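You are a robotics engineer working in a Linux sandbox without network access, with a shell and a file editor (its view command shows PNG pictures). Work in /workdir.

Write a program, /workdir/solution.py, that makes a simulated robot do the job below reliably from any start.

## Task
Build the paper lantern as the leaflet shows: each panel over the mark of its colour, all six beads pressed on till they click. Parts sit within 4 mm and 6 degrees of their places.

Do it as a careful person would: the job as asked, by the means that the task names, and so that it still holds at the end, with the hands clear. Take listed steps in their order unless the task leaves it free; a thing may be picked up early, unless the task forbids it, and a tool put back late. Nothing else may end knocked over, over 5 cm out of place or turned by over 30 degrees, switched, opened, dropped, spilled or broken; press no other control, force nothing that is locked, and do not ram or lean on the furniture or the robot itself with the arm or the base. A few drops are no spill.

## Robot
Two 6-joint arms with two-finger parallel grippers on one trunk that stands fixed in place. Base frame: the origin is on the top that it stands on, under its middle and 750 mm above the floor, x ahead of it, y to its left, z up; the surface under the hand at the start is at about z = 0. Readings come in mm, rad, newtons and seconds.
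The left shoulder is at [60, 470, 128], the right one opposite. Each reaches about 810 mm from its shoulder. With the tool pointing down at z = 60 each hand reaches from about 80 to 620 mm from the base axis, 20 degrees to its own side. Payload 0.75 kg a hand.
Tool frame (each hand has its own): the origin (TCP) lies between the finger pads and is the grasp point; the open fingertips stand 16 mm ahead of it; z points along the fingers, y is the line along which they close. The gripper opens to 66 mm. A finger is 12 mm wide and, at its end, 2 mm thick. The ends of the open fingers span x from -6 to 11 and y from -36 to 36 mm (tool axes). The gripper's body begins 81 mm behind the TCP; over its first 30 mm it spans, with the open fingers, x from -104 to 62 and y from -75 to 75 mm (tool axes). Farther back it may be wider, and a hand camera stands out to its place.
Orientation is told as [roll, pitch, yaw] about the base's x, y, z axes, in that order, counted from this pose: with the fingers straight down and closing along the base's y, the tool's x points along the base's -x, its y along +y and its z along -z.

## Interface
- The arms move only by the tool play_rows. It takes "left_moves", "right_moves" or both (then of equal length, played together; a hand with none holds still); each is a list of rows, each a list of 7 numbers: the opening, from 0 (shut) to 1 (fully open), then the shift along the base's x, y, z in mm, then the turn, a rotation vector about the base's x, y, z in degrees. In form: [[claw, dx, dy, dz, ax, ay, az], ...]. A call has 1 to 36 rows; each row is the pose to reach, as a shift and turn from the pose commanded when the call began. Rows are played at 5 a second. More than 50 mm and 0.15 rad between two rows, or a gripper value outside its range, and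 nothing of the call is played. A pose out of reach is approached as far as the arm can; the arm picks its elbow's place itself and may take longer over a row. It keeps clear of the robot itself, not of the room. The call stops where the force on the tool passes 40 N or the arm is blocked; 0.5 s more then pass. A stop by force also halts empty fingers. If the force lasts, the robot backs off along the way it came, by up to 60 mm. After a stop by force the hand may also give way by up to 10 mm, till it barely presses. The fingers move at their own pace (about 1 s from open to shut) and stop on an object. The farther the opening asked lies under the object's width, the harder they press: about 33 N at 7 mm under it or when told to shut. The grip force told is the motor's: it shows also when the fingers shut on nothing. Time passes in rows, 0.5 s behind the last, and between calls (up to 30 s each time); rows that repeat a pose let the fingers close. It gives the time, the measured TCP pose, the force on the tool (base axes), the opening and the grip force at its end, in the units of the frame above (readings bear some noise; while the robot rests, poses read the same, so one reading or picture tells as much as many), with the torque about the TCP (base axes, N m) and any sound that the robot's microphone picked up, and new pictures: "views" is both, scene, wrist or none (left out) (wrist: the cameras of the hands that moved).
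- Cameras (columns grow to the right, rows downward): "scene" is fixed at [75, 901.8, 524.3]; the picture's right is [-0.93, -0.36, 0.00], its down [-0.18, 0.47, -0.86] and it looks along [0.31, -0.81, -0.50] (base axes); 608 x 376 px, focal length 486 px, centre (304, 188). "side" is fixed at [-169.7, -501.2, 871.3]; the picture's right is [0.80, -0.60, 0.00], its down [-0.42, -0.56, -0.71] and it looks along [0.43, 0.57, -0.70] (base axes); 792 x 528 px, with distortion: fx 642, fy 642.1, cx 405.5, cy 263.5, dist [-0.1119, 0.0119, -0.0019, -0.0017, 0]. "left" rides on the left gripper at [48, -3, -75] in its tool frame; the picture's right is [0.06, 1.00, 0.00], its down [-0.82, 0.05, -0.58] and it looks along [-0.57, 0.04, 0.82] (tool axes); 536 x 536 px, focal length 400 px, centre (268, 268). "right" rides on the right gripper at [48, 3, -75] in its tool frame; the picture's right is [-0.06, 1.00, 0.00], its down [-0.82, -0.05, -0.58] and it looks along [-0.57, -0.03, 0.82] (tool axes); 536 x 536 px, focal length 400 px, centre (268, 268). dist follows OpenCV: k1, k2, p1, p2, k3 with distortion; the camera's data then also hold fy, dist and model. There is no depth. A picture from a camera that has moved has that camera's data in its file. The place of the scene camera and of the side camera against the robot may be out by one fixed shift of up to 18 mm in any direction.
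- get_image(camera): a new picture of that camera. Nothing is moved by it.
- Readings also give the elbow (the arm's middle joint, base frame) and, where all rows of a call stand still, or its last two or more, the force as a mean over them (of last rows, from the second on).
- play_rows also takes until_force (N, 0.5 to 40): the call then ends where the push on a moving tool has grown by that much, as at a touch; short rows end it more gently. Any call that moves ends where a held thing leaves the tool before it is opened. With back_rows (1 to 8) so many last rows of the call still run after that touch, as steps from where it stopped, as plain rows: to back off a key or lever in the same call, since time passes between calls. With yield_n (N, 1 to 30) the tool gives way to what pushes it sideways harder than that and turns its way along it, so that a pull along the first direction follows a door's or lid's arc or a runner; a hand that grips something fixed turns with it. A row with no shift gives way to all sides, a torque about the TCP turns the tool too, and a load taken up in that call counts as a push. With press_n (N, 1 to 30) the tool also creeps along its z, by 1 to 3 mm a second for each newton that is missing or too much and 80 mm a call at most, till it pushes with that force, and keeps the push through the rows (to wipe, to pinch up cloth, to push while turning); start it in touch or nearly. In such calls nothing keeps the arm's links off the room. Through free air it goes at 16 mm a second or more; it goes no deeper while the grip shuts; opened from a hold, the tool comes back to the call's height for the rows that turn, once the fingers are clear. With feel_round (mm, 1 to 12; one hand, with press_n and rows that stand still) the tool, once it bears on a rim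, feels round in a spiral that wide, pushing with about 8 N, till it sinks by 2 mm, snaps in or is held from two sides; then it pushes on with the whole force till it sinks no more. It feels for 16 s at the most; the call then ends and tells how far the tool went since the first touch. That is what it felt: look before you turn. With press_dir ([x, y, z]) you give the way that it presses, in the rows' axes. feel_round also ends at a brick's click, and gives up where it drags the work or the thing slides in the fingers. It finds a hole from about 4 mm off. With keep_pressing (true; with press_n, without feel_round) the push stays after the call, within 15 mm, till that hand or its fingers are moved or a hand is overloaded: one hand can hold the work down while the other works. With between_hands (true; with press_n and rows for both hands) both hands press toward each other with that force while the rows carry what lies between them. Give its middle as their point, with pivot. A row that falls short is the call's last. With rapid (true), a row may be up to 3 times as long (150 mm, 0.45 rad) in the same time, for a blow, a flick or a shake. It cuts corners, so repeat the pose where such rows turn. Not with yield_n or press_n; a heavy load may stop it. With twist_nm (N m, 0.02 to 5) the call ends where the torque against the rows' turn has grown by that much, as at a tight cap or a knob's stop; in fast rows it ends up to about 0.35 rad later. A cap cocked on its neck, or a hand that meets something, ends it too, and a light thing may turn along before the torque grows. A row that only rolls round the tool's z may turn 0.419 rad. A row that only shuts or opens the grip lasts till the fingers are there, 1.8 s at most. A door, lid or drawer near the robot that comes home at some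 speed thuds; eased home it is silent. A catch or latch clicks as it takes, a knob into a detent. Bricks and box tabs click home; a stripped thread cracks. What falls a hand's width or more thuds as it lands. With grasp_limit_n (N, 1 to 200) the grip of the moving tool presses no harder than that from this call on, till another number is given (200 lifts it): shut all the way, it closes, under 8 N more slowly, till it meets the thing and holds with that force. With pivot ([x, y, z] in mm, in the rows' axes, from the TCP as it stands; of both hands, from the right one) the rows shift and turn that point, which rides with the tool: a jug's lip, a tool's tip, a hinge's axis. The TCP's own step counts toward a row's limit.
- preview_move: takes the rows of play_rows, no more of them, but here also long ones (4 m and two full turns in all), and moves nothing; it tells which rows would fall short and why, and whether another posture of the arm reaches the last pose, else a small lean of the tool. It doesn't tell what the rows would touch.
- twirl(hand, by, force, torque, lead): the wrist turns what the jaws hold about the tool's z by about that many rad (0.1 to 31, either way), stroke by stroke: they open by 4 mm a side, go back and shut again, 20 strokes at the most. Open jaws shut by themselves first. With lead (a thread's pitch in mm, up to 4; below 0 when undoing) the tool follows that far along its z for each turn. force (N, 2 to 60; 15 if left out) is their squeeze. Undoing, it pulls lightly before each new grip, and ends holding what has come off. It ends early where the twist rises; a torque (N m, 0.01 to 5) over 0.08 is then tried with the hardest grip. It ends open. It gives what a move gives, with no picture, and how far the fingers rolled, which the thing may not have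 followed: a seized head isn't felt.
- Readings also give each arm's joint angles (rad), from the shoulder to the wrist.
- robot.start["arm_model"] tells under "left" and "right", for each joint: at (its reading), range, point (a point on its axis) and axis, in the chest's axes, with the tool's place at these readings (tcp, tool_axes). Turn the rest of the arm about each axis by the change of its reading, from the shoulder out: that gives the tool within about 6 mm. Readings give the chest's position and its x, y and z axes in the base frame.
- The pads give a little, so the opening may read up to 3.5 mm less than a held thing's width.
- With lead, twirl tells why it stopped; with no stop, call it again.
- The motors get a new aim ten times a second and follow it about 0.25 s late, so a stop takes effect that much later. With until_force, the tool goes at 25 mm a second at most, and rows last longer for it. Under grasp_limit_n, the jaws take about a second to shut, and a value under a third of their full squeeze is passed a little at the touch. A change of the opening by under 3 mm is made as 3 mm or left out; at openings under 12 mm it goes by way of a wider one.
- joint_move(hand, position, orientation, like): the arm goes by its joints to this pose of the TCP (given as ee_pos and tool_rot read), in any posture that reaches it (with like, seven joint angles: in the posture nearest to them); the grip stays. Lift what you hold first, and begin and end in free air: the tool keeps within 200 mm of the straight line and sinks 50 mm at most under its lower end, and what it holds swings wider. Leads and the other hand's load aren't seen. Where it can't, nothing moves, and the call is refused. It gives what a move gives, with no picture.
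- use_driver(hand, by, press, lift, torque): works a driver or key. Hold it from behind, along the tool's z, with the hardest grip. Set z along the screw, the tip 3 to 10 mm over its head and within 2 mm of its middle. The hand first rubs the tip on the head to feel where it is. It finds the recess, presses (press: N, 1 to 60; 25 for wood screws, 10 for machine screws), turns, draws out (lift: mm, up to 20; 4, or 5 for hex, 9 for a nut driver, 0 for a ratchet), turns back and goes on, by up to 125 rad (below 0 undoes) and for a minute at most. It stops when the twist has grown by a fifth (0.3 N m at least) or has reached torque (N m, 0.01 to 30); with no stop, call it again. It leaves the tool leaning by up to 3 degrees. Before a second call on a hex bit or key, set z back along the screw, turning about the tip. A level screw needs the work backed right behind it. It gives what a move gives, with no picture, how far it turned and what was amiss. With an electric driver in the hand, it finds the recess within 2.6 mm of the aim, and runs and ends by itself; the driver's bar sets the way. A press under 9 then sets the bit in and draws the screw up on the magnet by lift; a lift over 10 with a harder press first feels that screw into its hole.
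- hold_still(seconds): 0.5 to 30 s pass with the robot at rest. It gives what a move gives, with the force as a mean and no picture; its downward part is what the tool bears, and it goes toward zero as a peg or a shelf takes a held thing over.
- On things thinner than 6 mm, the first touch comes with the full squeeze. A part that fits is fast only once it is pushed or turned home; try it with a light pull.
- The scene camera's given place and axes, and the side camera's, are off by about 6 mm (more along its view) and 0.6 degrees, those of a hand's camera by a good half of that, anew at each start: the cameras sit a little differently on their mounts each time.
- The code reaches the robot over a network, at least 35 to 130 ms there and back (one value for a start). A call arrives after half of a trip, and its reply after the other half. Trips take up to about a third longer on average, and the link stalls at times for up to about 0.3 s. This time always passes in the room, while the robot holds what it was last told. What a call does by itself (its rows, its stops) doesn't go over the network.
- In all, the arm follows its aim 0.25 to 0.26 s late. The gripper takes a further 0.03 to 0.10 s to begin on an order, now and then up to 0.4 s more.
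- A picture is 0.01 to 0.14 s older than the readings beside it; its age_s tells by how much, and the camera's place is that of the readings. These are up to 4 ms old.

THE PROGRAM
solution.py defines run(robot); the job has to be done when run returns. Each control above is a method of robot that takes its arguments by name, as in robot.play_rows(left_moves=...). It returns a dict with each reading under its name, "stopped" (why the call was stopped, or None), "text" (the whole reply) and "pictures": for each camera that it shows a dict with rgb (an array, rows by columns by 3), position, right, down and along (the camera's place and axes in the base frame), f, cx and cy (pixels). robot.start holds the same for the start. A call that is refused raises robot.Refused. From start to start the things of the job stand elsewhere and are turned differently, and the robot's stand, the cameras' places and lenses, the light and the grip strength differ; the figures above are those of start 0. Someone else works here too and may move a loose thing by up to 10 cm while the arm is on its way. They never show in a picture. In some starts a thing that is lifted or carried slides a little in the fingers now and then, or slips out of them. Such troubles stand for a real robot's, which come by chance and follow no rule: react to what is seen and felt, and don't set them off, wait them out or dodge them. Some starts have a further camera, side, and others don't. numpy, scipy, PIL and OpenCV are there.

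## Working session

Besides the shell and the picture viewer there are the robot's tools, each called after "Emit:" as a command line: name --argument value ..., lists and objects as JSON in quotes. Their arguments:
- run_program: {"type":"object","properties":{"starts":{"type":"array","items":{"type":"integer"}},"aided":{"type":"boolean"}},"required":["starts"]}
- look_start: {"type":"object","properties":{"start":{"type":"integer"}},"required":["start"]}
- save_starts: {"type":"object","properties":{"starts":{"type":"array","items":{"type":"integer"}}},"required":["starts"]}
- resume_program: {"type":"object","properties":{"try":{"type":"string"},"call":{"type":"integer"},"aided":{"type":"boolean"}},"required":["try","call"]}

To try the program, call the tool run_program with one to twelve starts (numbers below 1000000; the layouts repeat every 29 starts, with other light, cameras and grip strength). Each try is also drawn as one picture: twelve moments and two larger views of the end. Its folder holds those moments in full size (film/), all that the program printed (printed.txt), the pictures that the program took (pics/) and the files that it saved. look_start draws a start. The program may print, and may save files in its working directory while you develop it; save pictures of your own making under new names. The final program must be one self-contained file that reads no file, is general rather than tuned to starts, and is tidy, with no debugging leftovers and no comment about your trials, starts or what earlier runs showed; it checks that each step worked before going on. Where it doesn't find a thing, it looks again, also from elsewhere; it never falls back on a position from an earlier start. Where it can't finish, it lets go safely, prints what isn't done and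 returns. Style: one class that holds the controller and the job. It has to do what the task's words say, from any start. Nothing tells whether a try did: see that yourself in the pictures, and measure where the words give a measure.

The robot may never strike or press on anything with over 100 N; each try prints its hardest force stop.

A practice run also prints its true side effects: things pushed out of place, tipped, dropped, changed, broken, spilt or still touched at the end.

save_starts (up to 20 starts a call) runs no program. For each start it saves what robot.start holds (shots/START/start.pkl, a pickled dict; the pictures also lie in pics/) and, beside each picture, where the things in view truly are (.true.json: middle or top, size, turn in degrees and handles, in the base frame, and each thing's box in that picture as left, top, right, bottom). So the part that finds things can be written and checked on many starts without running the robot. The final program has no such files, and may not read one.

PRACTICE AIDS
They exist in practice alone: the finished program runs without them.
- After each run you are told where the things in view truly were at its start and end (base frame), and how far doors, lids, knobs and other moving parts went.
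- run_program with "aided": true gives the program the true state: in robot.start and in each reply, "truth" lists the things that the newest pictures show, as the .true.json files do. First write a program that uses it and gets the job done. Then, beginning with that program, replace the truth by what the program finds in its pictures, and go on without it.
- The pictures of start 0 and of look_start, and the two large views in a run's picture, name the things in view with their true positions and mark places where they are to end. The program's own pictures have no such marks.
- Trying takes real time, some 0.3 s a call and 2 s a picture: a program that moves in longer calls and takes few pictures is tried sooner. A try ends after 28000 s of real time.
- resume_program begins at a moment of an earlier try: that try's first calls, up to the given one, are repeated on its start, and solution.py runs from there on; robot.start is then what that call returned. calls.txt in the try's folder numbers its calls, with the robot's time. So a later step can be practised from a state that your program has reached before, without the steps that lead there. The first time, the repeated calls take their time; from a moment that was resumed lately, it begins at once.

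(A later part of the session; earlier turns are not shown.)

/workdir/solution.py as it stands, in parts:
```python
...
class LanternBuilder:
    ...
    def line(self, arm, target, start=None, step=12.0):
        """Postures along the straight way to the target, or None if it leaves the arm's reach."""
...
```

View /workdir/runs/090_start430/film.png

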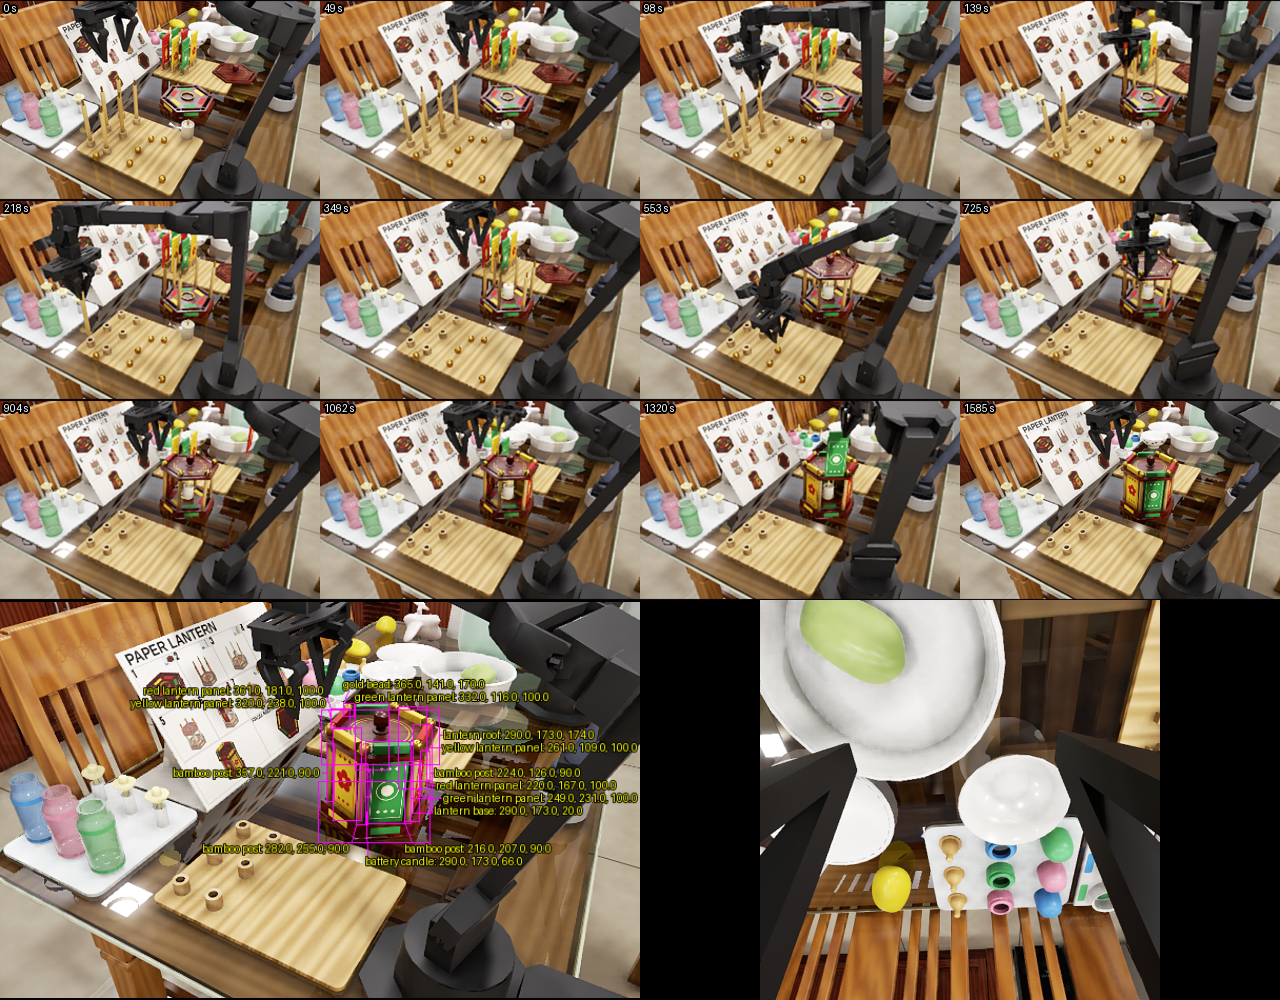

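```bash
cd /workdir; head -3 runs/090_start430/calls.txt; grep -i -c snap runs/090_start4*/calls.txt; grep -i -c thud runs/090_start4*/calls.txt; ls runs/090_start430/pics | tail -8
python3 - <<'E'
from PIL import Image, ImageDraw
import glob
W=400
sheet=Image.new('RGB',(W*4,W*3))
for i,s in enumerate(range(424,436)):
    f=sorted(glob.glob(f'runs/090_start{s}/film/11_*'))[0]
    im=Image.open(f).convert('RGB')
    w,h=im.size
    c=im.crop((int(w*0.45),int(h*0.16),int(w*0.45)+int(h*0.52),int(h*0.68))).resize((W,W),Image.LANCZOS)
    ImageDraw.Draw(c).text((4,4),str(s),fill=(255,255,0))
    sheet.paste(c,((i%4)*W,(i//4)*W))
print(im.size)
sheet.save('v/end090.png')
E
```

```text
1 1.0 s play_rows
2 1.1 s get_image
3 2.1 s play_rows
runs/090_start424/calls.txt:0
runs/090_start425/calls.txt:0
runs/090_start426/calls.txt:0
runs/090_start427/calls.txt:0
runs/090_start428/calls.txt:0
runs/090_start429/calls.txt:0
runs/090_start430/calls.txt:0
runs/090_start431/calls.txt:0
runs/090_start432/calls.txt:0
runs/090_start433/calls.txt:0
runs/090_start434/calls.txt:0
runs/090_start435/calls.txt:0
runs/090_start424/calls.txt:0
runs/090_start425/calls.txt:0
runs/090_start426/calls.txt:0
runs/090_start427/calls.txt:0
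runs/090_start428/calls.txt:0
runs/090_start429/calls.txt:0
runs/090_start430/calls.txt:0
runs/090_start431/calls.txt:0
runs/090_start432/calls.txt:0
runs/090_start433/calls.txt:0
runs/090_start434/calls.txt:0
runs/090_start435/calls.txt:0
856_right.json
856_right.png
859_right.json
859_right.png
860_left.json
860_left.png
870_left.json
870_left.png
(640, 400)
```

View /workdir/v/end090.png

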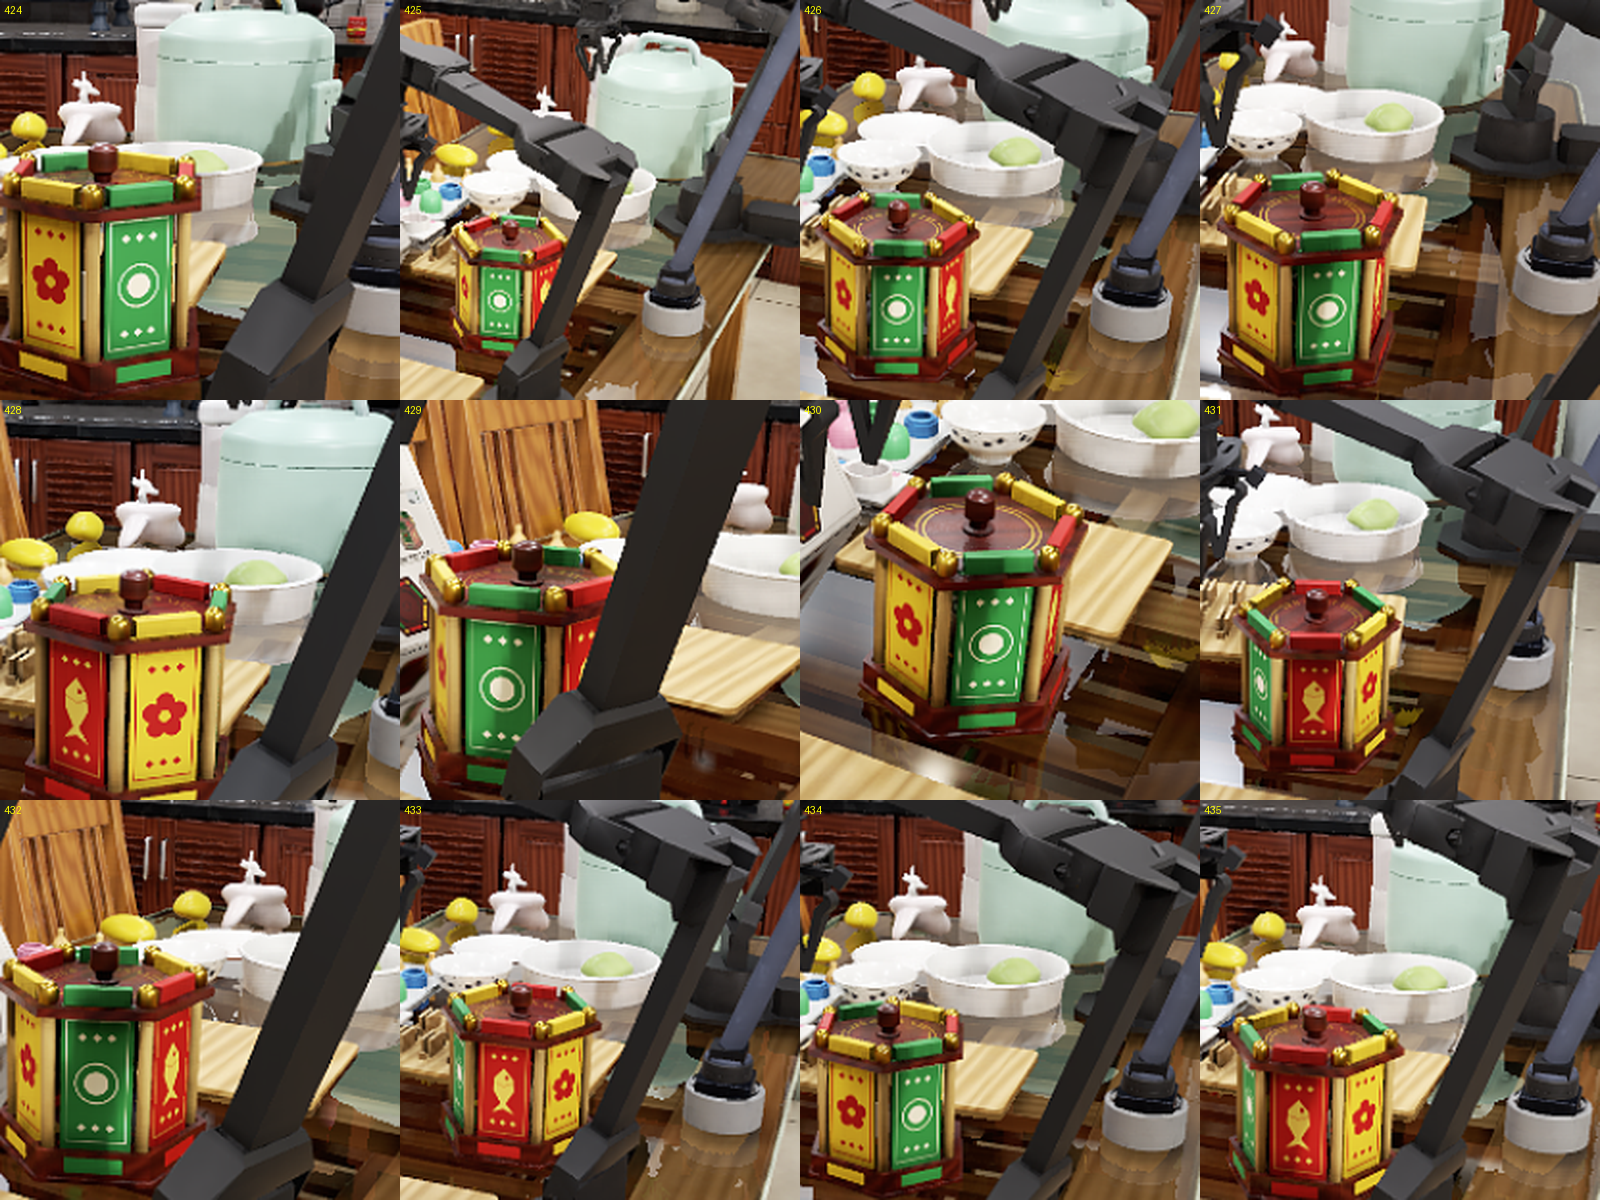

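```bash
cd /workdir && cmp solution.py runs/090_start430/solution.py && echo "same file as tried"; grep -n -E "open\(|pickle|np\.load|imread|imwrite|truth|devrun|TODO|debug" solution.py; grep -n "^import\|^from\|^class \|^def run" solution.py; grep -n "print(" solution.py; grep -n -i "snap\|click" solution.py; grep -n -B6 -A3 "stopped on the way" solution.py; python3 -m pyflakes solution.py 2>&1 | head
python3 - <<'E'
from PIL import Image, ImageDraw
import glob
fs=sorted(glob.glob('runs/090_start430/film/*'))
sheet=Image.new('RGB',(400*4,300*3))
for i,f in enumerate(fs):
    im=Image.open(f).convert('RGB').crop((310,170,450,275)).resize((400,300),Image.LANCZOS)
    d=ImageDraw.Draw(im)
    for x in range(0,400,50): d.line((x,0,x,300),fill=(0,255,255))
    for y in range(0,300,50): d.line((0,y,400,y),fill=(0,255,255))
    d.text((4,4),f.split('/')[-1],fill=(255,255,0))
    sheet.paste(im,((i%4)*400,(i//4)*300))
sheet.save('v/base430.png')
E
```

```text
same file as tried
2:import functools
3:import itertools
4:import re
5:from types import SimpleNamespace as Record
7:import cv2
8:import numpy as np
9:from scipy.sparse.csgraph import dijkstra
10:from scipy.spatial import ConvexHull
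11:from scipy.spatial.distance import cdist
12:from scipy.spatial.transform import Rotation
744:class LanternBuilder:
2172:def run(robot):
2149:        print("Not done: " + ", ".join(undone) if undone else "The lantern is built.")
2169:        print(f"At {self.reply['time']:.0f} s: {trouble}")
766:        self.clicks = 0
1000:        """Counts the beads that are fast: one snaps as it goes home and pops as it comes loose."""
1002:        self.clicks += heard.count("snap") - heard.count("pop")
1918:        wanted = self.clicks + 1
1922:        if self.clicks < wanted:
1928:        """Presses harder and harder till so many beads have clicked."""
1930:            if self.clicks < wanted:
1935:        arm, wanted = self.left, self.clicks + 1
1951:        """Presses on one bead after the other till all have clicked."""
1953:            if self.clicks < 6:
1955:        if self.clicks < 6:
1956:            raise RuntimeError("a bead does not click")
2114:                + [("click", self.press_beads)] * (self.clicks < 6))
1064-
1065-    def travel(self, arm, path):
1066-        if path is None:
1067-            raise RuntimeError("no clear way")
1068-        self.follow(arm, path)
1069-        if self.reply["stopped"] or apart(self.tool(arm), self.tool(arm, path[-1])) > 25:
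1070:            raise RuntimeError(f"stopped on the way ({self.reply['stopped']})")
1071-
1072-    def go(self, arm, target):
1073-        self.travel(arm, self.route(arm, target))
python3.13: No module named pyflakes
```

View /workdir/v/base430.png

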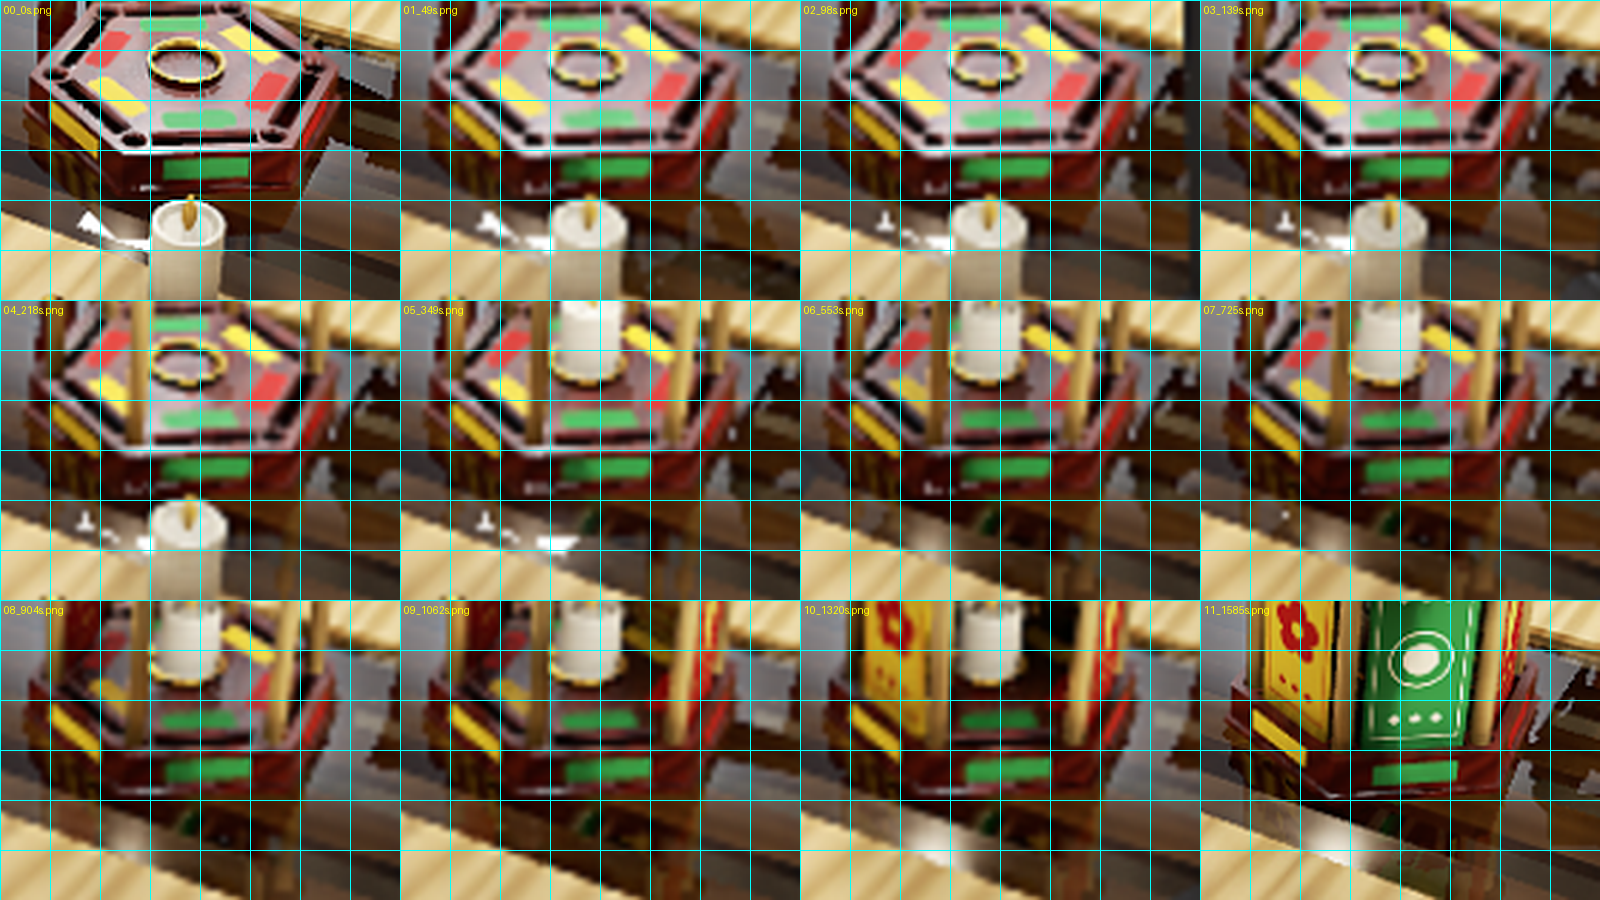

